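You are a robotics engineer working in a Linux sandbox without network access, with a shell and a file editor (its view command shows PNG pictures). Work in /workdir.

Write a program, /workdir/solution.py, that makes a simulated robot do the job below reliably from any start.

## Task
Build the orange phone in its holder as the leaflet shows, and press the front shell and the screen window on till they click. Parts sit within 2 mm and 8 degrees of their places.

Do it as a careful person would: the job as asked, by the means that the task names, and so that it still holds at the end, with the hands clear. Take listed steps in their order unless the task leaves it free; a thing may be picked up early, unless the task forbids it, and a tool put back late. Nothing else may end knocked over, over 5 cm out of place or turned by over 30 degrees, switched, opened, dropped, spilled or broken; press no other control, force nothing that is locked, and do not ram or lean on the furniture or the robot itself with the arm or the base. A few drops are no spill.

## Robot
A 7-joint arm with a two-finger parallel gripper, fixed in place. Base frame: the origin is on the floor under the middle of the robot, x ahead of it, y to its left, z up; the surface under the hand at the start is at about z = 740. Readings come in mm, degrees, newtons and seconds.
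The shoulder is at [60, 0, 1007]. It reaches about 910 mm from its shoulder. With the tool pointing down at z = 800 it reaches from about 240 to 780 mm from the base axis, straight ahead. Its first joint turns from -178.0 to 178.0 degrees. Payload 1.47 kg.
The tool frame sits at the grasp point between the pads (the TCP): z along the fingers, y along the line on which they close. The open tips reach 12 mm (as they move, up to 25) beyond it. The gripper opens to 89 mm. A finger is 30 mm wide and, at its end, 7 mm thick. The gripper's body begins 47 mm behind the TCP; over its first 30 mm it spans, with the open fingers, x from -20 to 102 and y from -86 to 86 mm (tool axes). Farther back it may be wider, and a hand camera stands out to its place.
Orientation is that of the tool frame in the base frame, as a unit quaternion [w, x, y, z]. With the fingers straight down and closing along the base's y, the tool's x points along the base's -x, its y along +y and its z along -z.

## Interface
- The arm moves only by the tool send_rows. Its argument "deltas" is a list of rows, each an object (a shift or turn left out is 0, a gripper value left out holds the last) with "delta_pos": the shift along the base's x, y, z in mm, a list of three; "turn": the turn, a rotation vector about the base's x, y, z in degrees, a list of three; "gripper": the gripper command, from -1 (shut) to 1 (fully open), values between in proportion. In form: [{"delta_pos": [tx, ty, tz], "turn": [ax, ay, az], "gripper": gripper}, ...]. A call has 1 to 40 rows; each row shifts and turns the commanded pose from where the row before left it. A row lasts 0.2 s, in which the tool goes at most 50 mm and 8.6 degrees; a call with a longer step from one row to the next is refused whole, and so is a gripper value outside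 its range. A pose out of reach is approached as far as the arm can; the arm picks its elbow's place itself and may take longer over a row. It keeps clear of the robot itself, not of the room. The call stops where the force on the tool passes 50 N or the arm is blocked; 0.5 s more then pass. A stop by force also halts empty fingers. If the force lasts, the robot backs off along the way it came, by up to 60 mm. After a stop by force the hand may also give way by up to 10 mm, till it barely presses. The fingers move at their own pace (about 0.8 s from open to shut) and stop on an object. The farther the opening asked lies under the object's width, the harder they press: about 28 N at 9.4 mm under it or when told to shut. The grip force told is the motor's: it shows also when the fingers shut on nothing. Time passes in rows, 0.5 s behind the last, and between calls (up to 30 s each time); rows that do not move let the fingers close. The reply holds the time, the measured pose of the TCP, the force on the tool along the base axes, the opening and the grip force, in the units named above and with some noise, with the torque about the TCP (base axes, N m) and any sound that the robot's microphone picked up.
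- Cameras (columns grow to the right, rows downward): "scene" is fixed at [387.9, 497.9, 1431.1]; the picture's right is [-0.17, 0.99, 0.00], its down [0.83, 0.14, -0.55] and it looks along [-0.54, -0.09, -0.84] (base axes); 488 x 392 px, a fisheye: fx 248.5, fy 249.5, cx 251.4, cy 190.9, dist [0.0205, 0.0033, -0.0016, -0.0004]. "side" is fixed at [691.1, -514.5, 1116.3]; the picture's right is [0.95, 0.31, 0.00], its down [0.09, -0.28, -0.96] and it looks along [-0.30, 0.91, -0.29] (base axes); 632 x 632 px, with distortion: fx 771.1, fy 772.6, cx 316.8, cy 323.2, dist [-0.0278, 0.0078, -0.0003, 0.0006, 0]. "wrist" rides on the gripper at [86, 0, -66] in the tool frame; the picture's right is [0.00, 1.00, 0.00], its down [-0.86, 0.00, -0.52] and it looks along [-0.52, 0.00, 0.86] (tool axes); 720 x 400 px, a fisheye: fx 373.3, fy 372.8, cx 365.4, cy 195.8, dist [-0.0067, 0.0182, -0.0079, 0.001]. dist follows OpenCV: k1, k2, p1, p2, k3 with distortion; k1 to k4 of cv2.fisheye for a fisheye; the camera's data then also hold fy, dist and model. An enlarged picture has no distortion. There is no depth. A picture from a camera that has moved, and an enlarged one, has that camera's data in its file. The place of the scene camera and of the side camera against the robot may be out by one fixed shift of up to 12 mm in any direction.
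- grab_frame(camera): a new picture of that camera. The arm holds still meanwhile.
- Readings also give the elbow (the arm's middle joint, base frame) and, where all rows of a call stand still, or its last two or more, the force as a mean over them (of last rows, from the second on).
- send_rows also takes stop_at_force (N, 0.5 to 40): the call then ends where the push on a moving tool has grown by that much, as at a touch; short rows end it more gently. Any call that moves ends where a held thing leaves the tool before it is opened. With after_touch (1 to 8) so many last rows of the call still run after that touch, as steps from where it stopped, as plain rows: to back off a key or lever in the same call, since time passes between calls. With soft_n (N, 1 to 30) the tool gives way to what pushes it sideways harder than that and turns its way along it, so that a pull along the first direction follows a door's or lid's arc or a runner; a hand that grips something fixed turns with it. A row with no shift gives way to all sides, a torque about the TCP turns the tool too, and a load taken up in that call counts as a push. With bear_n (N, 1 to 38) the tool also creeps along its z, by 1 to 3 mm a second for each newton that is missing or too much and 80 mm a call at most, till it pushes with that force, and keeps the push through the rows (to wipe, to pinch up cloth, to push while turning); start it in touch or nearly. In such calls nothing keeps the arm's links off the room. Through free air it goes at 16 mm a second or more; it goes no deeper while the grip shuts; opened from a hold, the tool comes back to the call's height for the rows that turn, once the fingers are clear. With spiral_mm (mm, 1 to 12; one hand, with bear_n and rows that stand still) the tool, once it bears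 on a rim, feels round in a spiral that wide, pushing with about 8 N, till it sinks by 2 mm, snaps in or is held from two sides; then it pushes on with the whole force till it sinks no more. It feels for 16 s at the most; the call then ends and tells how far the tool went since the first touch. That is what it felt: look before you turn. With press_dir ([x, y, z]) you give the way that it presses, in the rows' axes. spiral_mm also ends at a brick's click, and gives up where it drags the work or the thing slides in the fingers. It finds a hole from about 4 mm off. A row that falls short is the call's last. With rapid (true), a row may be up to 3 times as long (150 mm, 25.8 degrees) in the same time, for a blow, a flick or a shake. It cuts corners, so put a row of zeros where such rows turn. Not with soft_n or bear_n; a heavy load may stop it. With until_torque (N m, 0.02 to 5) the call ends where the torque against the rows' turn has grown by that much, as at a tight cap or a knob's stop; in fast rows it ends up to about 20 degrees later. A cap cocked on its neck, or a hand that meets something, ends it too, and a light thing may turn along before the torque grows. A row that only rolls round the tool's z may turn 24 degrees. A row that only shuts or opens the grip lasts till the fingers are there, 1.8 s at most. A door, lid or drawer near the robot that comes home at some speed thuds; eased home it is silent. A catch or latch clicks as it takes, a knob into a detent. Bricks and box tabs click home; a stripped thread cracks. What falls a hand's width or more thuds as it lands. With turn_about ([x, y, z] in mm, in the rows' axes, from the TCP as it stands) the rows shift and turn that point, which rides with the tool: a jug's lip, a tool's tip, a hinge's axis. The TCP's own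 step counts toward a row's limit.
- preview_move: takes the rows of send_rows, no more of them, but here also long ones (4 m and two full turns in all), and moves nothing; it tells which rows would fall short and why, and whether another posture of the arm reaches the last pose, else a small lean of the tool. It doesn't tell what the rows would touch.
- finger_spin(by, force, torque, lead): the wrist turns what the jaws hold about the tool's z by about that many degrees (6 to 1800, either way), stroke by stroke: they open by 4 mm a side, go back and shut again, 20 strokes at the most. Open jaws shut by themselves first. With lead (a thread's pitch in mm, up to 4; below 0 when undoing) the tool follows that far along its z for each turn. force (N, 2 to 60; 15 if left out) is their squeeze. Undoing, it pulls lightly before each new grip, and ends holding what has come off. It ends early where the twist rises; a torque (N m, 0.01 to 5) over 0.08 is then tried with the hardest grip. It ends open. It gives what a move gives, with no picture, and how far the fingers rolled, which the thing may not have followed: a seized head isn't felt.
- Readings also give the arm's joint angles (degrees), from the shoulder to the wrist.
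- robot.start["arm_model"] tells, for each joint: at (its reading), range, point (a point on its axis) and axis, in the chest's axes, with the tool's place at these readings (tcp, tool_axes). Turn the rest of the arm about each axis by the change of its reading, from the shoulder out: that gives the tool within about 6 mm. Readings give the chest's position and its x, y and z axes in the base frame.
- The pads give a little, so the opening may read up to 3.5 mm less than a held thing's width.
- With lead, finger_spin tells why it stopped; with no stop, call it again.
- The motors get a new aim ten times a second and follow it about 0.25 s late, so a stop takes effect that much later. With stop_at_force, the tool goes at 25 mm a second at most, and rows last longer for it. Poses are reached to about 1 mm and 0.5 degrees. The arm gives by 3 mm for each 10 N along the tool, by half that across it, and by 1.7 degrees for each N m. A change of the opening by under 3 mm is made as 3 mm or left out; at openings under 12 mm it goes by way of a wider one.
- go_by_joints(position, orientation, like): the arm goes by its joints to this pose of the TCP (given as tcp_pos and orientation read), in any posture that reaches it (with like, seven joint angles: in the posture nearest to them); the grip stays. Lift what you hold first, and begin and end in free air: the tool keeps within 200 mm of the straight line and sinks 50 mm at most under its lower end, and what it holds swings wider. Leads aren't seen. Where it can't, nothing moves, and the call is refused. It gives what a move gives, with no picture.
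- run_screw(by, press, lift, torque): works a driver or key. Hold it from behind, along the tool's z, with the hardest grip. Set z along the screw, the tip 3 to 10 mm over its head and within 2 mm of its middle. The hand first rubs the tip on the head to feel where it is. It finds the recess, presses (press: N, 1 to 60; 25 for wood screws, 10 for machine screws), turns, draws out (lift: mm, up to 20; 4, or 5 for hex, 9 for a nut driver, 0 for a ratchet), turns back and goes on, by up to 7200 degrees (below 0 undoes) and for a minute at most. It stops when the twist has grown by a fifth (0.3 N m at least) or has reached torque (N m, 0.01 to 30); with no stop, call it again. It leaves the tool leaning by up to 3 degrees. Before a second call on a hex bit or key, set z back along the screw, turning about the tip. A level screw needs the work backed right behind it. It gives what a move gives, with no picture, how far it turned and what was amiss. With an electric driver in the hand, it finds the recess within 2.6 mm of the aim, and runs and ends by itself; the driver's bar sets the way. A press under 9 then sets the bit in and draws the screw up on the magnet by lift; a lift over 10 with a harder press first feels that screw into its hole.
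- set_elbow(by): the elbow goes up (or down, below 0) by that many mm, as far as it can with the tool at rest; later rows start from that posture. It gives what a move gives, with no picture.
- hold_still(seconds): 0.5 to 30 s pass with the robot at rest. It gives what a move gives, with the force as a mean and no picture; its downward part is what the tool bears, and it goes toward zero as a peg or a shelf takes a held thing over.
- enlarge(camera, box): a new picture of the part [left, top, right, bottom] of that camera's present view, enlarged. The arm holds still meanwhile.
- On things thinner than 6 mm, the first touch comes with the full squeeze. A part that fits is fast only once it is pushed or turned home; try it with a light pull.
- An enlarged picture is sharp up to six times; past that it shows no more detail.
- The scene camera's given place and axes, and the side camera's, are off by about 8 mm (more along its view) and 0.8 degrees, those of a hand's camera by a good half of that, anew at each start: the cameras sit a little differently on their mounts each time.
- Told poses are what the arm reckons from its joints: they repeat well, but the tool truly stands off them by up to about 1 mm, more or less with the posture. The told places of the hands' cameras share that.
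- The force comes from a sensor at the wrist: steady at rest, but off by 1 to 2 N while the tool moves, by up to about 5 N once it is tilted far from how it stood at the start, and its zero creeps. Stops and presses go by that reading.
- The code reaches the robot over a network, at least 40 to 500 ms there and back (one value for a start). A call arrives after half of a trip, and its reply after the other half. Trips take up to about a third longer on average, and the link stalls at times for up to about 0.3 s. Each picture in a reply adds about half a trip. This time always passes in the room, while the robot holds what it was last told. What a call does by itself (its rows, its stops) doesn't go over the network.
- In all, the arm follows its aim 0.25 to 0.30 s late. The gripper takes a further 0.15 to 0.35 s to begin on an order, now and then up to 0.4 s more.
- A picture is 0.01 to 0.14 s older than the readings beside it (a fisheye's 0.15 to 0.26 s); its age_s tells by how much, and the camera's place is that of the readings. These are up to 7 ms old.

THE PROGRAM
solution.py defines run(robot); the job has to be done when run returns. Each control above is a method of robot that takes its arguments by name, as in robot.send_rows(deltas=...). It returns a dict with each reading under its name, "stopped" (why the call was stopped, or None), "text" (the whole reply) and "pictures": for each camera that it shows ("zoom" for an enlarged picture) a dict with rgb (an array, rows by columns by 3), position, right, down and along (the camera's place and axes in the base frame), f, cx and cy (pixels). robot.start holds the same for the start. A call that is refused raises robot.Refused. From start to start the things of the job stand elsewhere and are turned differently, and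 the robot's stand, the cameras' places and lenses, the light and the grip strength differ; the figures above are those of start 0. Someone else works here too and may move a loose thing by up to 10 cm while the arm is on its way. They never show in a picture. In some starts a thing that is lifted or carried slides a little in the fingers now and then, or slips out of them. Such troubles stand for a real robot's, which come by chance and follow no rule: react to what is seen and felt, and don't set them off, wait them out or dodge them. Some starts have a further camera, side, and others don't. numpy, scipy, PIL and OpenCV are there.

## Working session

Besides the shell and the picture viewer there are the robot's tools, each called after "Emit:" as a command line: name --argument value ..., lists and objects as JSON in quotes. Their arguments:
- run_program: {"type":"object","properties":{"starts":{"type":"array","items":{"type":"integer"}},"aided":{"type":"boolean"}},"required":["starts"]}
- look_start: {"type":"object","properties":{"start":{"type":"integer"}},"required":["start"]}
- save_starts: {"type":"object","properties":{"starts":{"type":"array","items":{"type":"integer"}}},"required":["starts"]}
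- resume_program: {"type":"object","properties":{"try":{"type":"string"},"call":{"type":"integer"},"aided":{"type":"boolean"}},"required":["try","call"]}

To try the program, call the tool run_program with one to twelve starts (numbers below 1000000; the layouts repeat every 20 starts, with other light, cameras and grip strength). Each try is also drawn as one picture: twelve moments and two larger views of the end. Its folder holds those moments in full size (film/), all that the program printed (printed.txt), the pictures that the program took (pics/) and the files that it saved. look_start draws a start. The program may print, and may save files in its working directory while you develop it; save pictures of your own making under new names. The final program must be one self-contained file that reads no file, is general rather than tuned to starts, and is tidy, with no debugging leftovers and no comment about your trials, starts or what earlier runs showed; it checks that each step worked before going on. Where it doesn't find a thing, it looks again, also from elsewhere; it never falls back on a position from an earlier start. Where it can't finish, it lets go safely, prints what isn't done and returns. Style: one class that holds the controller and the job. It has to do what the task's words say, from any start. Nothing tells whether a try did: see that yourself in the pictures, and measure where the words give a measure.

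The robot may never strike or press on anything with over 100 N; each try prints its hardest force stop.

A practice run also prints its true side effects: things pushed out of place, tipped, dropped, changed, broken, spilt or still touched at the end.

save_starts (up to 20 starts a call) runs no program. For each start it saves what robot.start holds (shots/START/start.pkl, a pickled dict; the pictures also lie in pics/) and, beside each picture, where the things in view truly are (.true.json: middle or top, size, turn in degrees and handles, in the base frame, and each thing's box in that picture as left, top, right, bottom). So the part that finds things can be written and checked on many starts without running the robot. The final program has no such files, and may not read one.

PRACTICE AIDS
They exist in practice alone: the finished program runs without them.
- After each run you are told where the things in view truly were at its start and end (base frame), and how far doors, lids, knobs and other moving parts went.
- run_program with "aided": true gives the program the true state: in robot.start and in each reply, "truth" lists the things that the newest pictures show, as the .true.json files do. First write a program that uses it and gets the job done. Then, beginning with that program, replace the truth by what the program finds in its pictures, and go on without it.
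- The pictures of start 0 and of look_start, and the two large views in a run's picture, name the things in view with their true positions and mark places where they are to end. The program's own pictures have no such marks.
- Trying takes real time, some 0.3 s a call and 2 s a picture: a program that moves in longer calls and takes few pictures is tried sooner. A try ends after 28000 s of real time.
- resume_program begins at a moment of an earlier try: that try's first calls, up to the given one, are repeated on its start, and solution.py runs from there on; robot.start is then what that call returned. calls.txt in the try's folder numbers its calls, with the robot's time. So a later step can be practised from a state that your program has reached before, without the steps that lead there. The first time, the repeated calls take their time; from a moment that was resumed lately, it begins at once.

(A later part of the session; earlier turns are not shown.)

View /workdir/v/a.png

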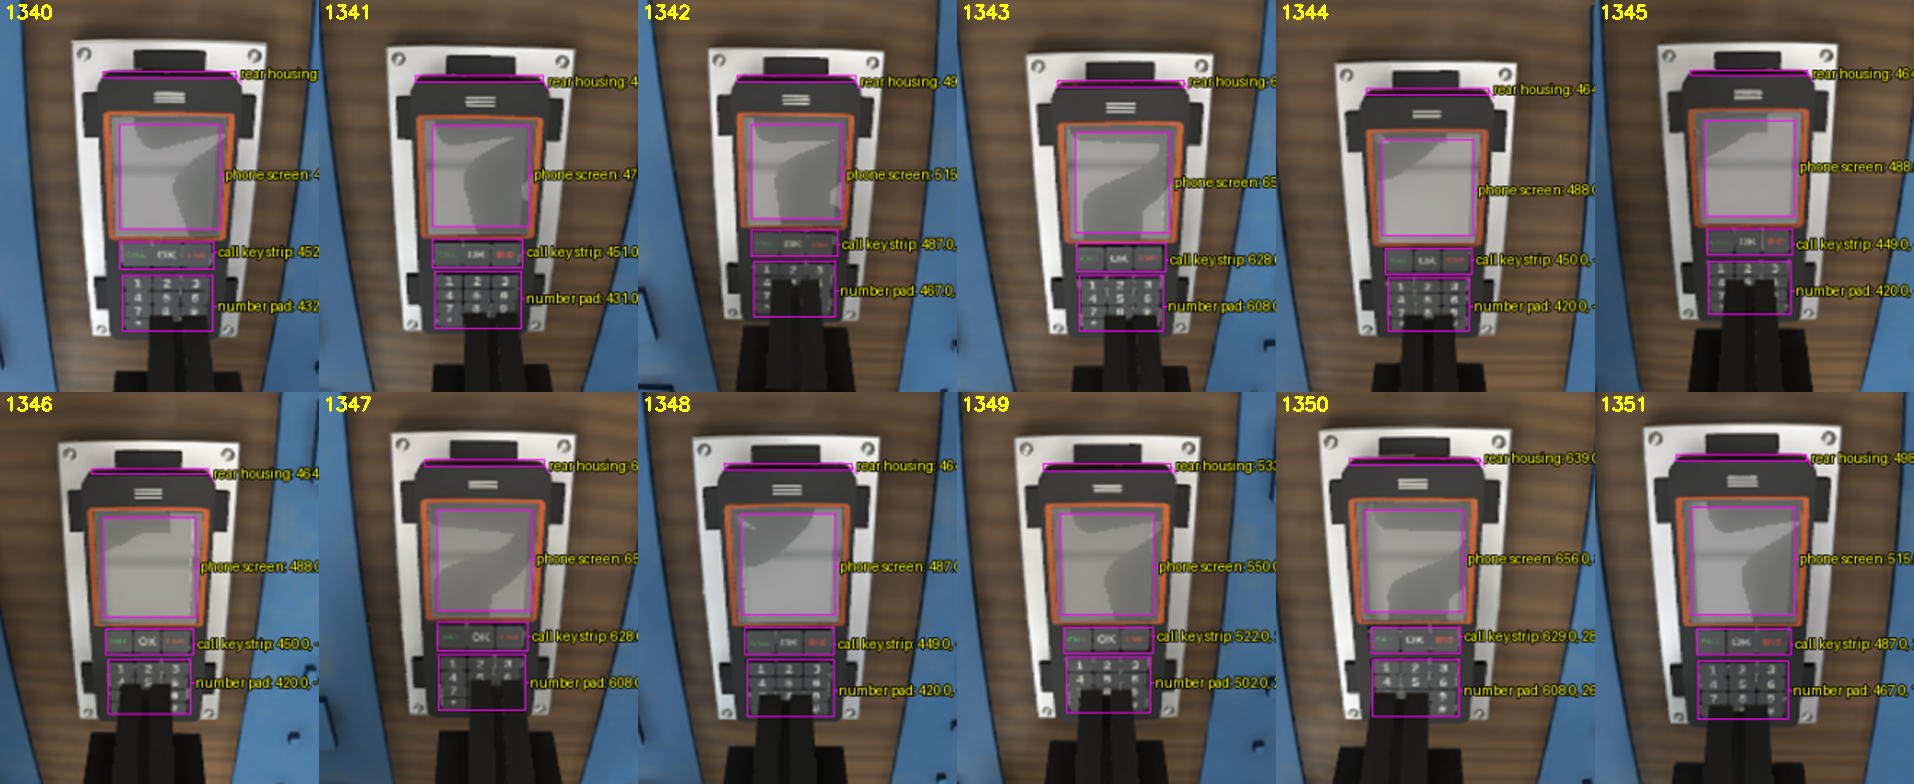

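```bash
cd /workdir; cat thumbs.py; ls runs/045_start1340/pics | wc -l; ls runs/045_start1340/pics | tr '\n' ' ' | cut -c1-2500; sed -n 330,672p src/a_head.py
```

```text
import sys,glob,cv2,numpy as np
F=sorted(glob.glob('runs/%s*/pics/*_zoom.png'%sys.argv[1]),key=lambda s:int(s.split('/')[-1].split('_')[0]))
a,b,S=(int(x) for x in (sys.argv[2:]+['0','99999','120'][len(sys.argv)-2:]))
ims=[]
for f in F:
    n=int(f.split('/')[-1].split('_')[0])
    if a<=n<=b:
        im=cv2.resize(cv2.imread(f),(S,S),interpolation=cv2.INTER_AREA); cv2.putText(im,str(n),(2,12),0,.42,(0,255,255),1); ims.append(im)
c=1920//S
while len(ims)%c: ims.append(ims[0]*0)
cv2.imwrite('v/a.png',np.vstack([np.hstack(ims[i:i+c]) for i in range(0,len(ims),c)]))
384
000_scene.json 000_scene.png 000_side.json 000_side.png 000_wrist.json 000_wrist.png 005_wrist.json 005_wrist.png 009_wrist.json 009_wrist.png 015_zoom.json 015_zoom.png 020_zoom.json 020_zoom.png 025_zoom.json 025_zoom.png 030_zoom.json 030_zoom.png 032_zoom.json 032_zoom.png 036_zoom.json 036_zoom.png 041_zoom.json 041_zoom.png 045_zoom.json 045_zoom.png 047_zoom.json 047_zoom.png 050_zoom.json 050_zoom.png 052_zoom.json 052_zoom.png 057_zoom.json 057_zoom.png 062_zoom.json 062_zoom.png 066_zoom.json 066_zoom.png 074_zoom.json 074_zoom.png 077_zoom.json 077_zoom.png 078_zoom.json 078_zoom.png 088_zoom.json 088_zoom.png 095_zoom.json 095_zoom.png 098_zoom.json 098_zoom.png 100_zoom.json 100_zoom.png 112_zoom.json 112_zoom.png 114_zoom.json 114_zoom.png 115_zoom.json 115_zoom.png 127_zoom.json 127_zoom.png 134_zoom.json 134_zoom.png 137_zoom.json 137_zoom.png 139_zoom.json 139_zoom.png 150_zoom.json 150_zoom.png 153_zoom.json 153_zoom.png 154_zoom.json 154_zoom.png 161_zoom.json 161_zoom.png 162_zoom.json 162_zoom.png 169_zoom.json 169_zoom.png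 171_zoom.json 171_zoom.png 174_zoom.json 174_zoom.png 184_zoom.json 184_zoom.png 186_zoom.json 186_zoom.png 187_zoom.json 187_zoom.png 199_zoom.json 199_zoom.png 200_zoom.json 200_zoom.png 207_zoom.json 207_zoom.png 209_zoom.json 209_zoom.png 211_zoom.json 211_zoom.png 223_zoom.json 223_zoom.png 225_zoom.json 225_zoom.png 226_zoom.json 226_zoom.png 237_zoom.json 237_zoom.png 238_zoom.json 238_zoom.png 245_zoom.json 245_zoom.png 247_zoom.json 247_zoom.png 249_zoom.json 249_zoom.png 258_zoom.json 258_zoom.png 260_zoom.json 260_zoom.png 261_zoom.json 261_zoom.png 268_zoom.json 268_zoom.png 269_zoom.json 269_zoom.png 276_zoom.json 276_zoom.png 278_zoom.json 278_zoom.png 280_zoom.json 280_zoom.png 292_zoom.json 292_zoom.png 294_zoom.json 294_zoom.png 295_zoom.json 295_zoom.png 303_zoom.json 303_zoom.png 304_zoom.json 304_zoom.png 310_zoom.json 310_zoom.png 312_zoom.json 312_zoom.png 316_zoom.json 316_zoom.png 324_zoom.json 324_zoom.png 326_zoom.json 326_zoom.png 327_zoom.json 327_zoom.png 336_zoom.json 336_zoom.png 337_zoom.json 337_zoom.png 340_zoom.json 340_zoom.png 342_zoom.json 342_zoom.png 344_zoom.json 344_zoom.png 346_zoom.json 346_zoom.png 364_zoom.json 364_zoom.png 366_zoom.json 366_zoom.png 368_zoom.json 368_zoom.png 386_zoom.json 386_zoom.png 388_zoom.json 388_zoom.png 390_zoom.json 390_zoom.png 392_zoom.json 392_zoom.png 394_zoom.json 394_zoom.png 399_zoom.json 399_zoom.png 408_zoom.json 408_zoom.png 410_zoom
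                for t in np.linspace(-half, half, int(2 * half / spacing) + 2):
                    samples.append((nx * f['width'] / 2 + t * ny, ny * f['length'] / 2 + t * nx, nx, ny))
        else:
            angles = np.linspace(0, 2 * np.pi, max(12, int(np.pi * f['width'] / spacing)), endpoint=False)
            samples = [(np.cos(a) * f['width'] / 2, np.sin(a) * f['width'] / 2, np.cos(a), np.sin(a)) for a in angles]
        inner = bool(rows)
        for x, y, nx, ny in samples:
            bulge = np.sqrt(f['width'] ** 2 / 4 - x ** 2) if f['wheel'] and ny else 0
            rows.append((x + f['x'], y + f['y'], nx, ny, f['height'] + bulge, f['foot'] - bulge, *f['cue'], inner))
    return np.array(rows)


def template_of(name, grain):
    """The part from above on its ground, at `grain` mm a pixel."""
    fine = 4 / grain
    columns, rows = (2 * int((side / 2 + 3) / grain) + 1 for side in SIZES[name][:2])
    image = np.full((4 * rows, 4 * columns, 3), WOOD if name == 'holder' else MAT, np.float32)
    y, x = np.mgrid[:4 * rows, :4 * columns]
    x, y = (x + .5 - 2 * columns) / fine, (y + .5 - 2 * rows) / fine
    for f in FACES[name]:
        dx, dy = abs(x - f['x']), abs(y - f['y'])
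        inside = (dx < f['width'] / 2) & (dy < f['length'] / 2) if f['length'] else np.hypot(dx, dy) < f['width'] / 2
        image[inside] = f['colour']
    return cv2.GaussianBlur(cv2.resize(image, (columns, rows), interpolation=cv2.INTER_AREA), (0, 0), .8)


def project(view, points):
    local = apply(inverse(view['camera']), points)
    flat = local[..., :2] / np.maximum(local[..., 2:], 1e-3)
    if view['fisheye'] is not None:
        radius = np.maximum(np.linalg.norm(flat, axis=-1, keepdims=True), 1e-9)
        angle = np.arctan(radius)
        flat = flat / radius * angle * np.polyval([*view['fisheye'][::-1], 1], angle ** 2)
    return view['centre'] + view['focal'] * flat


def sample(image, pixels):
    pixels = pixels.astype(np.float32)
    return cv2.remap(np.float32(image), pixels[..., 0], pixels[..., 1], cv2.INTER_LINEAR, borderMode=cv2.BORDER_REPLICATE)


def in_picture(view, pixels, margin):
    return ((pixels > margin) & (pixels < np.array(view['image'].shape[1::-1]) - 1 - margin)).all(-1)


def hidden(points, eye, solids, grow=1.):
    """Which points lie behind one of the solids, each a pose with its blocks, as seen from the eye."""
    covered = np.zeros(len(points), bool)
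    for where, blocks in solids:
        start, end = apply(inverse(where), points), apply(inverse(where), eye)
        ray = end - start + 1e-9
        for x, y, width, length, bottom, top in blocks:
            low = (np.array([x - width / 2 - grow, y - length / 2 - grow, bottom]) - start) / ray
            high = (np.array([x + width / 2 + grow, y + length / 2 + grow, top - .3]) - start) / ray
            covered |= np.maximum(np.minimum(low, high).max(1), 0) < np.minimum(np.maximum(low, high).min(1), 1)
    return covered


def is_mat(colours):
    return colours[..., 2] > 1.35 * colours[..., 0] + 8


def contrast(change, cues):
    return np.where(cues.any(-1), (change * cues).sum(-1), np.linalg.norm(change, axis=-1) / 1.7)


def prepared(view, name):
    """A clear part shows by raising the weakest of the three colours, whatever it lies on."""
    if FACES[name][0]['cue'] is not PALER:
        return view
    return {**view, 'image': np.repeat((view['image'] * view['balance']).min(-1, keepdims=True), 3, -1)}


def find_edges(view, where, points, normals, cues, reach):
    """Looks across each outline sample for its edge: the pixel found, the normal and the edge's strength."""
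    pixels = project(view, apply(where, points))
    along = project(view, apply(where, points + .1 * np.cross((0, 0, 1), normals))) - pixels
    along /= np.linalg.norm(along, axis=1, keepdims=True)
    across = along[:, ::-1] * (-1, 1)
    outward = project(view, apply(where, points + .1 * normals)) - pixels
    across *= np.sign((across * outward).sum(1, keepdims=True))
    steps = np.arange(-round(reach) - 4, round(reach) + 4.1, .5)
    line = pixels[:, None] + across[:, None] * steps[:, None]
    profile = np.mean([sample(view['image'], line + along[:, None] * k) for k in (-3, -1.5, 0, 1.5, 3)], axis=0)
    edge = contrast(-2 * gaussian_filter1d(profile, 2, axis=1, order=1), cues[:, None])
    peaks = (edge >= np.roll(edge, 1, 1)) & (edge >= np.roll(edge, -1, 1))
    best = np.argmax((edge * peaks * np.exp(-.5 * (steps / reach) ** 2))[:, 8:-8], 1) + 8
    index = np.arange(len(best))
    before, strength, after = edge[index, best - 1], edge[index, best], edge[index, best + 1]
    offset = steps[best] + np.clip(.25 * (before - after) / np.minimum(before - 2 * strength + after, -1e-6), -.5, .5)
    return pixels + across * offset[:, None], across, strength * peaks[index, best]


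def fit(view, name, guess, slack, solids=(), span=0., yaws=(0,)):
    """Fits a part's outlines to a picture. Returns its pose and the share of the outline that was found.

    `slack` is how far each of the three shifts and three turns may be off from the guess. `span` and
    `yaws` widen the first search; `solids` may hide the part.
    """
    view, outline, eye = prepared(view, name), outline_of(name), view['camera'][:3, 3]
    near = ((apply(inverse(guess), eye)[:2] - outline[:, :2]) * outline[:, 2:4]).sum(1) > 0
    points = np.c_[outline[:, :2], np.where(near, outline[:, 5], outline[:, 4])]
    placed = apply(guess, points)
    seen = in_picture(view, project(view, placed), 8) & ~hidden(placed, eye, solids)
    seen &= ~hidden(placed, eye, [(guess, BLOCKS.get(name, []))], -.3)
    if seen.sum() < 12:
        return guess, 0.
    points, normals, cues = points[seen], np.c_[outline[seen, 2:4], np.zeros(seen.sum())], outline[seen, 6:9]
    pixel = np.linalg.norm(placed[seen] - eye, axis=1).mean() / view['focal'][0]
    grain = max(.3, 1.5 * pixel, span / 20)
    change = np.zeros(6)
    if span:
        soft = cv2.GaussianBlur(view['image'], (0, 0), max(.7, .5 * grain / pixel))
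        ticks = np.arange(-round(span / grain), round(span / grain) + 1) * grain
        shifts = np.array([(x, y, 0) for x in ticks for y in ticks])
        few, best = slice(None, None, 1 + len(points) // 160), -np.inf
        for yaw in yaws:
            inside, outside = (sample(soft, project(view, apply(guess, apply(
                pose(turn=(0, 0, yaw)), points[few] + side * normals[few]) + shifts[:, None])))
                for side in (-grain, grain))
            score = np.tanh(contrast(inside - outside, cues[few]) / 30).mean(1) - np.hypot(*shifts.T[:2]) / span / 30
            if score.max() > best:
                best, change = score.max(), np.r_[shifts[score.argmax()], 0, 0, yaw]

    def moved(by):
        return guess @ pose(by[:3], by[3:])

    stiffness = np.diag(1 / np.square(slack))
    for reach in np.maximum(np.array([2.5, 1.5, .8, .8]) * grain / pixel, 2):
        edges, across, strength = find_edges(view, moved(change), points, normals, cues, reach)

        def misses(by):
            return ((project(view, apply(moved(by), points)) - edges) * across).sum(1)

        slope = np.array([misses(change + 1e-3 * axis) - misses(change) for axis in np.eye(6)]).T * 1e3
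        for _ in range(5):
            miss = misses(change)
            weight = np.tanh(np.maximum(strength, 0) / 4) ** 2 / (1 + (miss / max(.5, reach / 5)) ** 2)
            weighted = slope.T * weight
            change -= np.linalg.solve(weighted @ slope + stiffness, weighted @ miss + stiffness @ change)
    found = (abs(misses(change)) < max(1., .15 / pixel)) * np.tanh(np.maximum(strength, 0) / 3)
    inner = outline[seen, 9] > 0
    if inner.any() and not inner.all():
        # A part has to show its marks, and against the mat its outer outline too.
        around = sample(view['image'], project(view, apply(moved(change), points + 3 * normals))[None, ~inner])
        if name != 'holder' and is_mat(around).mean() > .5:
            return moved(change), min(found.mean(), 2 * found[inner].mean(), 2 * found[~inner].mean())
        if is_small(name):
            return moved(change), min(found.mean(), 2 * found[inner].mean())
    return moved(change), found.mean()


def freedom(name, across, up, yaw, tilt=0):
    """The slack of a fit. A round part has no yaw to measure."""
    return np.maximum([across, across, up, tilt, tilt, yaw * (not is_round(name))], .01)


def fit_loosely(view, name, guess, solids, span, yaws):
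    """Fits a part at the guessed height and tilt, or at others if that fits clearly better."""
    where, found = fit(view, name, guess, freedom(name, 5, 0, 5), solids, span, yaws)
    raised, found_raised = fit(view, name, where, freedom(name, 5, 5, 5), solids, 1.5)
    if found_raised > found + .1:
        where, found = raised, found_raised
    tilted, found_tilted = fit(view, name, where, freedom(name, 5, 5, 5, 8), solids, 2)
    return (tilted, found_tilted) if found_tilted > found + .15 else (where, found)


def fit_holder(view, guess, span):
    """Fits the holder while the camera's place on the hand, and so its distance from the holder, is in doubt."""
    ray = guess[:3, 3] - view['camera'][:3, 3]
    fits = []
    for farther in (0, -6, 6, -12, 12, -18, 18, -24, 24):
        where = shifted(guess, farther * ray / np.linalg.norm(ray))
        for reach, yaws in ((span, (-3, -1.5, 0, 1.5, 3)), (2, (0,))):
            where, found = fit(view, 'holder', where, (10, 10, 10, 2, 2, 3), view['fingers'], reach, yaws)
        fits.append((where, found))
        if found > .95:
            break
    return max(fits, key=lambda item: item[1])


def crossing(eyes, points):
    """The point nearest to all the lines of sight from these eyes through these points."""
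    rays = np.subtract(points, eyes)
    rays /= np.linalg.norm(rays, axis=1, keepdims=True)
    across = np.eye(3) - rays[:, :, None] * rays[:, None]
    return np.linalg.solve(across.sum(0), np.einsum('nij,nj->i', across, eyes))


def tints(image):
    """Two hues and a faint brightness, all zero on the mat, so that shadows and gloss count little."""
    def raw(colours):
        red, green, blue = np.moveaxis(np.float32(colours), -1, 0)
        total = red + green + blue
        return np.stack([(red - blue) / (total + 30), (green - (red + blue) / 2) / (total + 30), .1 * np.log(total + 30)], -1)

    return raw(image) - raw(MAT)


def ground_point(eye, direction, height):
    return eye + direction * (height - eye[2]) / direction[2]


def spot(view, name, yaws, height):
    """Places in a picture that look like the part lying at that height, as (likeness, pose), best first."""
    grain = .7 if max(SIZES[name]) < 25 else 1.4
    template = template_of(name, grain)
    eye, top = view['camera'][:3, 3], height + np.median([f['height'] for f in FACES[name]])
    middle = ground_point(eye, view['camera'][:3, 2], top)
    ticks = np.arange(-view['field'], view['field'], grain)
    grid = np.stack([*np.meshgrid(ticks, ticks), np.zeros((len(ticks),) * 2)], -1)
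    corner = np.array(template.shape[1::-1]) // 2
    found = []
    for yaw in yaws:
        plane = pose(middle, (0, 0, yaw))
        pixels = project(view, apply(plane, grid))
        plan = sample(view['image'], pixels) * view['balance']
        plan[~in_picture(view, pixels, 0)] = MAT
        pattern = cv2.matchTemplate(plan[..., 0], template[..., 0], cv2.TM_CCOEFF_NORMED)
        unlike = cv2.matchTemplate(tints(plan), tints(template), cv2.TM_SQDIFF) / np.square(tints(template)).sum()
        likeness = .45 * pattern + .55 * (1 - unlike)
        for _ in range(3):
            _, best, _, at = cv2.minMaxLoc(likeness)
            found.append((best, plane @ pose((*ticks[at + corner], height - top))))
            cv2.circle(likeness, at, int(corner.min()), -1, -1)
    return sorted(found, key=lambda item: -item[0])


def arrivals(before, after, name, known):
    """Points at which something like the part has turned up between two pictures from one place, likeliest first.

    `known` holds the corners of the things that are known to have come or gone.
    """
    eye, grain, near = after['camera'][:3, 3], .5, np.ones((5, 5))
    ticks = np.arange(-after['field'], after['field'], grain)
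    grid = np.stack([*np.meshgrid(ticks, ticks), np.zeros((len(ticks),) * 2)], -1)
    grid += ground_point(eye, after['camera'][:3, 2], HOLDER_TOP)
    plans, shown = [], True
    for view in (before, after):
        pixels = project(view, grid)
        plans.append(cv2.GaussianBlur(sample(view['image'], pixels) * after['balance'], (0, 0), .8))
        shown &= in_picture(view, pixels, 2)
    old, new = np.log(np.float32(plans) + 25)
    # The arm's shadow changes broad areas.
    window = int(2.5 * min(SIZES[name][:2]) + 24) // 4
    shade = median_filter((new - old)[4::8, 4::8], (window, window, 1))
    new -= cv2.resize(shade, new.shape[:2])
    # What the earlier picture shows a millimetre away doesn't count as a change.
    change = np.linalg.norm(new - np.clip(new, cv2.erode(old, near), cv2.dilate(old, near)), axis=-1) * shown
    changed = (change > .13).astype(np.uint8)
    for corners in known:
        spots = np.array([ground_point(eye, corner - eye, HOLDER_TOP) for corner in corners]) - grid[0, 0]
        hull = cv2.convexHull(np.int32(spots[:, :2] / grain))
        cv2.polylines(cv2.fillConvexPoly(changed, hull, 0), [hull], True, 0, 7)
    changed = cv2.morphologyEx(changed, cv2.MORPH_OPEN, np.ones((3, 3)))
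    count, labels = cv2.connectedComponents(cv2.morphologyEx(changed, cv2.MORPH_CLOSE, near))
    palette, area, found = tints([f['colour'] for f in FACES[name]]), np.prod(SIZES[name][:2]) / grain ** 2, []
    for blob in (labels == label for label in range(1, count)):
        unlike = np.linalg.norm(tints(plans[1][blob])[:, None] - palette, axis=-1).min(1)
        weight = change[blob] * np.exp(-(unlike / .16) ** 2)
        point = np.average(grid[blob], 0, weight + 1e-3)
        if blob.sum() < 5 * area and weight.sum() > area / 100 and not hidden(point[None], eye, after['fingers'], 3)[0]:
            found.append((weight.sum() / max(area, blob.sum()), point))
    return [point for score, point in sorted(found, key=lambda item: -item[0]) if score > .04]


def stands_out(view, look, where):
    """The share of a look's outer outline that has the part's one colour inside and another outside."""
    outline = outline_of(look)
    outline = outline[outline[:, 9] == 0]
    inside, outside = (np.log(sample(view['image'], project(view, apply(where, np.c_[
        outline[:, :2] + side * outline[:, 2:4], outline[:, 4]]))[None])[0] * view['balance'] + 25) for side in (-.7, 1.2))
    colour = np.median(inside, axis=0)
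    off = colour - np.log(np.add(FACES[look][0]['colour'], 25))
    likeness = np.clip(2.5 - abs(off.mean()) / .35 - np.linalg.norm(off - off.mean()) / .25, 0, 1)
    return likeness * np.mean(np.linalg.norm(outside - colour, axis=1) > .06 + 1.5 * np.linalg.norm(inside - colour, axis=1))


def askew(view, look, guess):
    """Poses round a guess at which a part's outlines match a picture: level ones near by, then any."""
    view, outline, eye = prepared(view, look), outline_of(look), view['camera'][:3, 3]
    outline = outline[::1 + len(outline) // 130]
    points, normals = outline[:, [0, 1, 4]], outline[:, 2:5] * (1, 1, 0)
    grain = max(SIZES[look]) ** .6 / 10
    soft = cv2.GaussianBlur(view['image'], (0, 0), .6 * grain * view['focal'][0] / np.linalg.norm(guess[:3, 3] - eye))
    shifts = np.array([(x, y, 0) for x in range(-15, 16) for y in range(-15, 16)]) * 1.2 * grain
    offsets = (project(view, guess[:3, 3] + shifts) - project(view, guess[:3, 3]))[:, None]
    steepest, matches, plain = np.degrees(np.arctan2(25, SIZES[look][1::-1])), [], []
    for share, way in [(0, 0)] + [(share, np.radians(way)) for share in (.3, .65, 1) for way in range(0, 360, 45)]:
        tilt = share * steepest * (np.cos(way), np.sin(way))
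        for yaw in range(-40, 41, 4):
            where = guess @ pose(turn=(0, 0, yaw)) @ pose(turn=(*tilt, 0))
            inside, outside = (sample(soft, project(view, apply(where, points + side * normals)) + offsets)
                               for side in (-grain, grain))
            score = np.tanh(contrast(inside - outside, outline[:, 6:9]) / 15).mean(1)
            matches.append((score.max(), shifted(where, shifts[score.argmax()])))
            if not share:
                score -= np.hypot(*shifts.T[:2]) / grain / 60
                plain.append((score.max(), shifted(where, shifts[score.argmax()])))
    return [where for found, count in ((plain, 2), (matches, 6))
            for _, where in sorted(found, key=lambda match: -match[0])[:count]]


def fit_askew(view, look, guess, solids):
    """Fits a long part that may lie turned, and tilted against something."""
    def refined(where):
        for _ in range(3):
            where, found = fit(view, look, where, freedom(look, 5, 5, 5, 8), solids, 2.5, (-2, 0, 2))
        return where, found

    best = max(map(refined, askew(view, look, guess)), key=lambda item: item[1])
    for rise, pitch, roll in [*np.diag([6, 6, 8]), *np.diag([-6, -6, -8]), (6, 6, 0), (6, -6, 0), (-6, 6, 0), (-6, -6, 0)]:
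        if .35 < best[1] < .85:
            best = max(best, refined(shifted(best[0], (0, 0, rise)) @ pose(turn=(pitch, roll, 0))), key=lambda item: item[1])
    return best


def recognise(view, name, guess, solids, span):
    """Tries all the looks of a stray part near a guessed pose. Returns the best as (score, look, pose)."""
    if not is_small(name):
        where, found = fit_askew(view, (name, 'top'), guess, solids)
        return found, (name, 'top'), where
    fits = []
    for look in LOOKS[name]:
        width, length, _ = SIZES[look]
        widest = 180 if look == ('ringer', 'side') else 45 if width == length else 90
        yaws = [0] if is_round(look) else np.arange(-widest, widest, min(7.5, 120 / max(width, length)))
        where, found = fit(view, look, guess, freedom(look, 5, 1, 90), solids, span, yaws)
        if look[1] == 'top' and width >= 20 and found < .8:
            tilted, found_tilted = fit_askew(view, look, guess, solids)
            if found_tilted > max(.6, found + .1):
                where, found = tilted, found_tilted
        marked = (look[1] == 'top') * np.clip(4 * found - 1.5, 0, 1)
        fits.append(((found + stands_out(view, look, where)) / 2 + .3 * marked, look, where))
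    score, look, where = max(fits, key=lambda item: item[0])
    if look == ('call keys', 'top'):
        # Only the red and the green lettering tell the two ends apart.
        lettering = [[(side * x, y, 7.4) for x in np.linspace(10, 18, 25) for y in (-1, 0, 1)] for side in (-1, 1)]
        left, right = sample(view['image'], project(view, apply(where, lettering))).mean(1) @ (1, -1, 0)
        where = where @ pose(turn=(0, 0, 180 * (left > right)))
    return score, look, where
```

```bash
cd /workdir; python thumbs.py 045_start1340 300 470 190; cp v/a.png v/b.png; python thumbs.py 045_start1350 215 480 160;  cp v/a.png v/c.png; python thumbs.py 045_start1349 220 760 120
```

```text
(no output)
```

View /workdir/v/b.png

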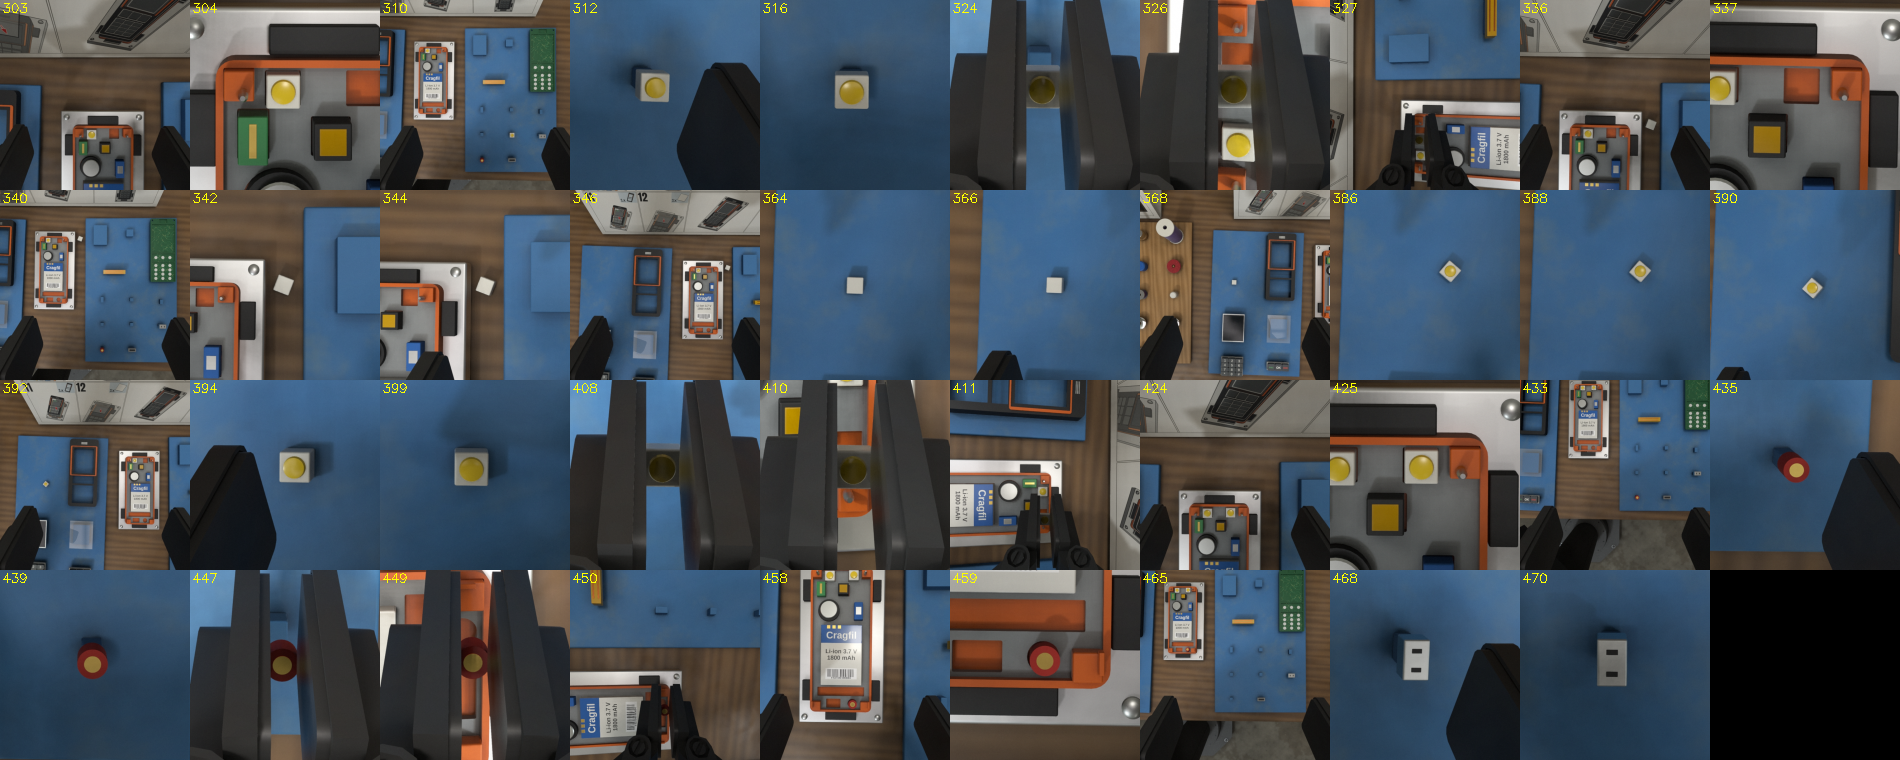

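View /workdir/v/c.png

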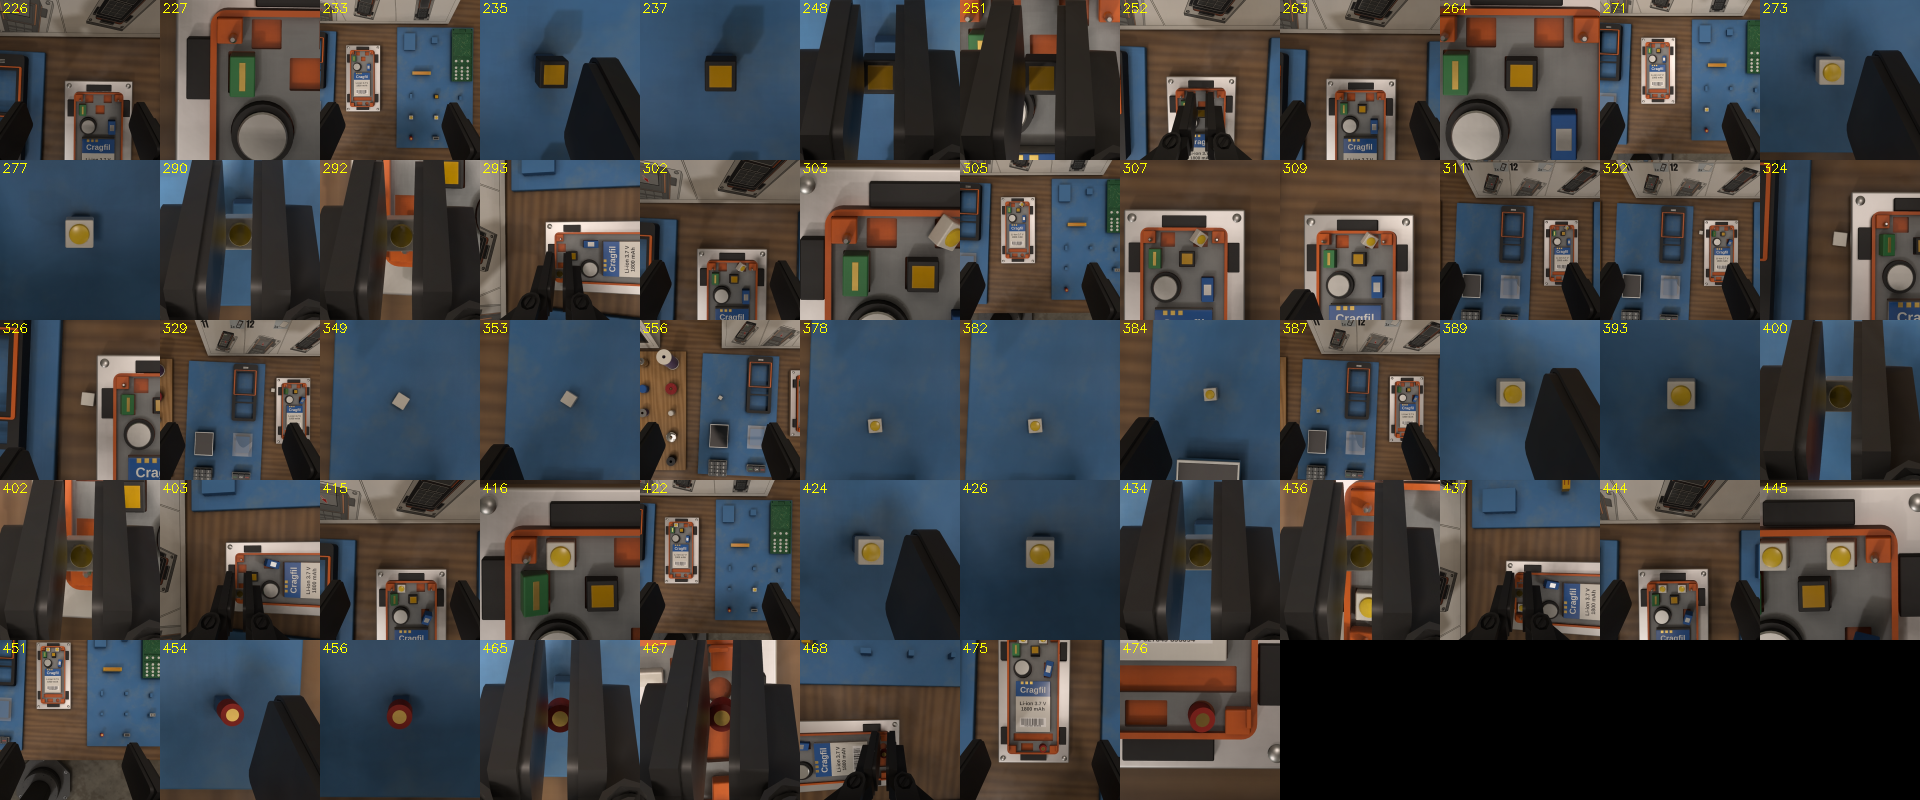

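View /workdir/v/a.png

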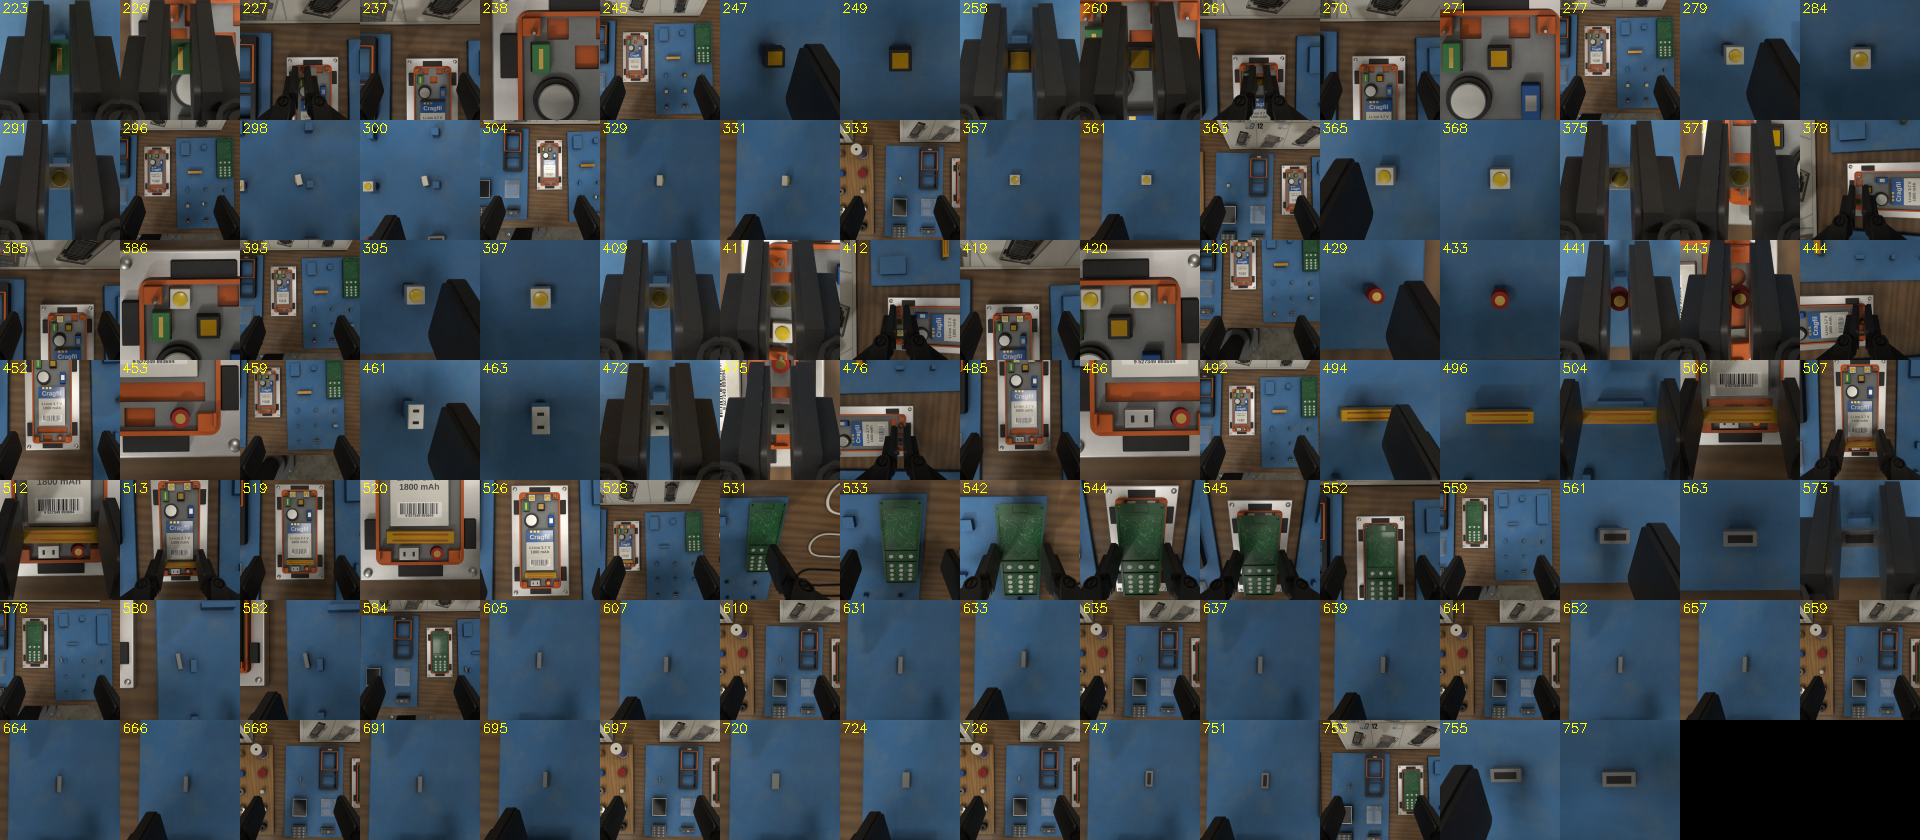

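```bash
cd /workdir; sed -n 292,303p runs/045_start1340/calls.txt | tr '\n' ';'; echo; sed -n 324,336p runs/045_start1340/calls.txt | tr '\n' ';'; echo; sed -n 290,302p runs/045_start1350/calls.txt | tr '\n' ';'; echo; sed -n 434,444p runs/045_start1350/calls.txt | tr '\n' ';'; echo; grep -l "diode does not sit" runs/*/printed.txt; ls runs/045_start1340/film; python - <<'E'
import cv2,numpy as np
ims=[cv2.resize(cv2.imread('runs/045_start%s/pics/%s_zoom.png'%a),(470,470)) for a in (('1340','292'),('1340','294'),('1340','324'),('1340','326'),('1350','290'),('1350','292'),('1350','434'),('1350','436'))]
ims=[np.clip(255*(i/255.)**.6,0,255).astype(np.uint8) for i in ims]
cv2.imwrite('v/a.png',np.vstack([np.hstack(ims[:4]),np.hstack(ims[4:])]))
E
```

```text
292 596.3 s send_rows;293 598.3 s send_rows;294 599.5 s send_rows;295 601.0 s send_rows;296 606.8 s send_rows;297 606.9 s enlarge;298 607.1 s enlarge;299 610.8 s send_rows;300 610.9 s enlarge;301 614.7 s send_rows;302 614.8 s enlarge;303 618.0 s send_rows;
324 681.0 s enlarge;325 684.6 s send_rows;326 684.6 s enlarge;327 691.9 s send_rows;328 694.7 s send_rows;329 699.7 s send_rows;330 701.6 s send_rows;331 703.4 s send_rows;332 705.3 s send_rows;333 706.7 s send_rows;334 709.9 s send_rows;335 714.4 s send_rows;336 723.1 s send_rows;
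290 722.7 s go_by_joints;291 726.1 s send_rows;292 731.9 s send_rows;293 734.1 s send_rows;294 736.3 s send_rows;295 738.5 s send_rows;296 740.3 s send_rows;297 743.9 s send_rows;298 749.0 s send_rows;299 758.0 s send_rows;300 762.3 s send_rows;301 764.5 s send_rows;302 766.1 s send_rows;
434 1107.4 s send_rows;435 1107.9 s enlarge;436 1111.5 s send_rows;437 1111.9 s enlarge;438 1114.0 s send_rows;439 1115.4 s send_rows;440 1123.2 s send_rows;441 1126.2 s send_rows;442 1127.8 s send_rows;443 1130.5 s send_rows;444 1130.9 s enlarge;
runs/045_start1340/printed.txt
runs/045_start1350/printed.txt
00_0s.png
01_44s.png
02_120s.png
03_198s.png
04_278s.png
05_387s.png
06_542s.png
07_752s.png
08_980s.png
09_1218s.png
10_1423s.png
11_1594s.png
```

View /workdir/v/a.png

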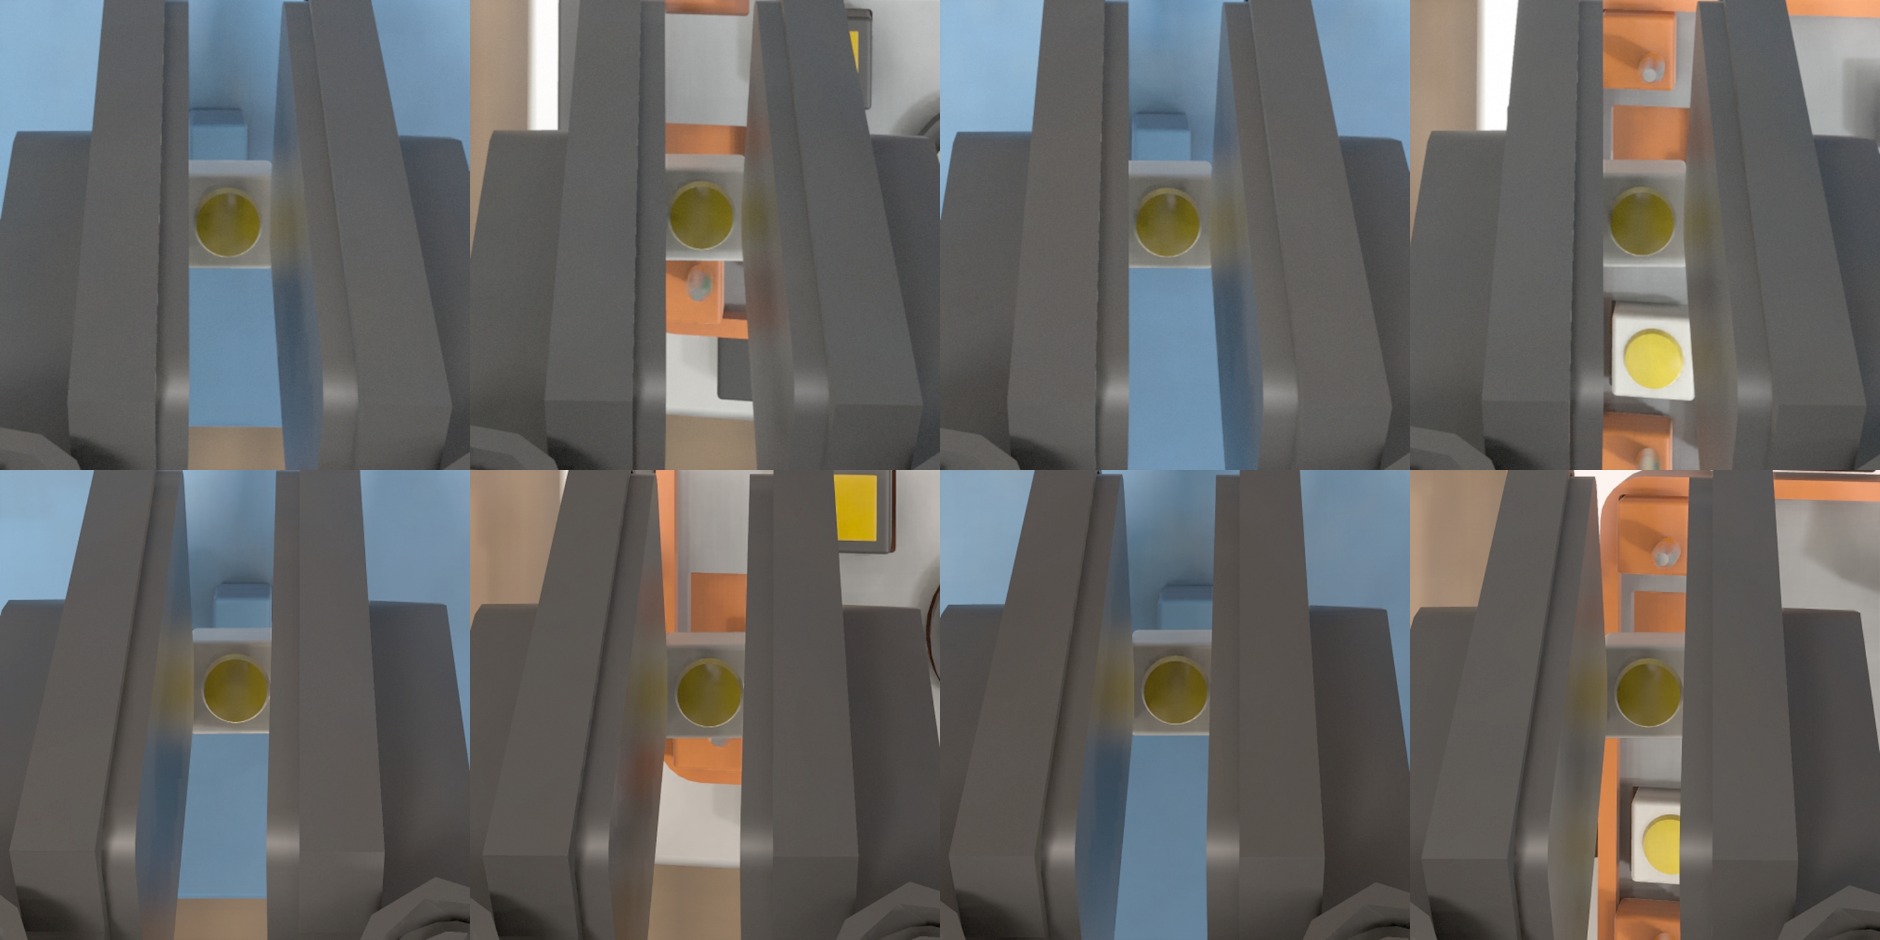

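```bash
cd /workdir; cat > cal.py <<'E'
import sys,glob
d=glob.glob('runs/%s*'%sys.argv[1])[0]
P=sorted(int(f.split('/')[-1].split('_')[0]) for f in glob.glob(d+'/pics/*_zoom.png'))
L=[l.split() for l in open(d+'/calls.txt')]
E=[int(l[0]) for l in L if l[3]=='enlarge']
m=dict(zip(P,E)); r=dict(zip(E,P))
for a in sys.argv[2:]:
    a,b=map(int,a.split('-'))
    print(a,b,' '.join('%s:%s+%.1f'%(L[i][0],('pic%d'%r[int(L[i][0])]) if L[i][3]=='enlarge' else L[i][3][:1],float(L[i][1])-float(L[i-1][1])) for i in range(m[a]-1,m[b])))
print(len(P),len(E))
E
python cal.py 045_start1340 295-303 327-336 411-424; python cal.py 045_start1350 293-302 403-415 437-444; python cal.py 045_start1349 378-385 412-419
python - <<'E'
import glob,re,collections
# diode inserts in dev logs
n=0;bad=[]
for f in sorted(glob.glob('runs/0[234]*/log.txt')):
    if f<'runs/024': continue
    s=open(f).read()
    for m in re.finditer(r'INSERT (\w+ diode)\n(.*?)\n   insert True\n(.*?)   check (\w+)',s,re.S):
        if 'ASSEMBLE' in m.group(2) or 'RECOVER' in m.group(2): continue
        n+=1
        if m.group(4)!='True': bad.append((f,m.group(1),m.start()))
print(n,bad)
E
```

```text
295 303 258:pic295+0.1 259:s+1.5 260:s+1.7 261:s+2.0 262:s+1.6 263:s+1.4 264:s+5.9 265:pic303+0.1
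327 336 288:pic327+0.1 289:s+1.6 290:s+1.8 291:s+1.8 292:s+1.9 293:s+2.0 294:s+1.2 295:s+1.5 296:s+5.8 297:pic336+0.1
411 424 367:pic411+0.2 368:s+1.6 369:s+1.8 370:s+1.8 371:s+1.9 372:s+1.9 373:s+2.0 374:s+1.6 375:s+1.4 376:s+1.1 377:g+1.3 378:s+6.1 379:pic424+0.1
187 187
293 302 254:pic293+0.7 255:s+2.1 256:s+2.2 257:s+2.2 258:s+2.4 259:s+1.4 260:s+1.8 261:s+6.3 262:pic302+0.4
403 415 357:pic403+0.7 358:s+2.1 359:s+2.2 360:s+2.2 361:s+2.2 362:s+2.4 363:s+1.6 364:s+1.8 365:s+2.0 366:g+3.2 367:s+6.2 368:pic415+0.5
437 444 389:pic437+0.6 390:s+2.1 391:s+2.0 392:s+2.4 393:s+1.6 394:s+1.8 395:s+6.2 396:pic444+0.4
198 198
378 385 331:pic378+0.6 332:s+2.0 333:s+2.0 334:s+2.3 335:s+1.5 336:s+1.9 337:s+6.4 338:pic385+0.4
412 419 363:pic412+0.7 364:s+2.0 365:s+1.9 366:s+2.4 367:s+1.5 368:s+1.8 369:s+5.1 370:pic419+0.4
200 200
105 [('runs/025_start96/log.txt', 'left diode', 114613), ('runs/025_start96/log.txt', 'left diode', 124463)]
```

```bash
cd /workdir; cat > solution.py <<'E'
import numpy as np
def run(robot):
    def show(tag,r): print(tag,r['tcp_pos'],r['contact_force'],r['torque'],r['opening'],r['grip_force'],r['stopped'],r.get('heard'))
    r=robot.start; show('start',r)
    def pic(): robot.enlarge(camera='wrist',box=[295,210,435,350])
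    pic()
    o=max(r['opening']+5.5,13)
    r=robot.send_rows(deltas=[{'gripper':o/44.5-1}]); show('open',r); pic()
    r=robot.send_rows(deltas=[{'delta_pos':[0,0,2]}]*2+[{'delta_pos':[0,0,7]}]*2); show('rise',r); pic()
E
```

```text
(no output)
```

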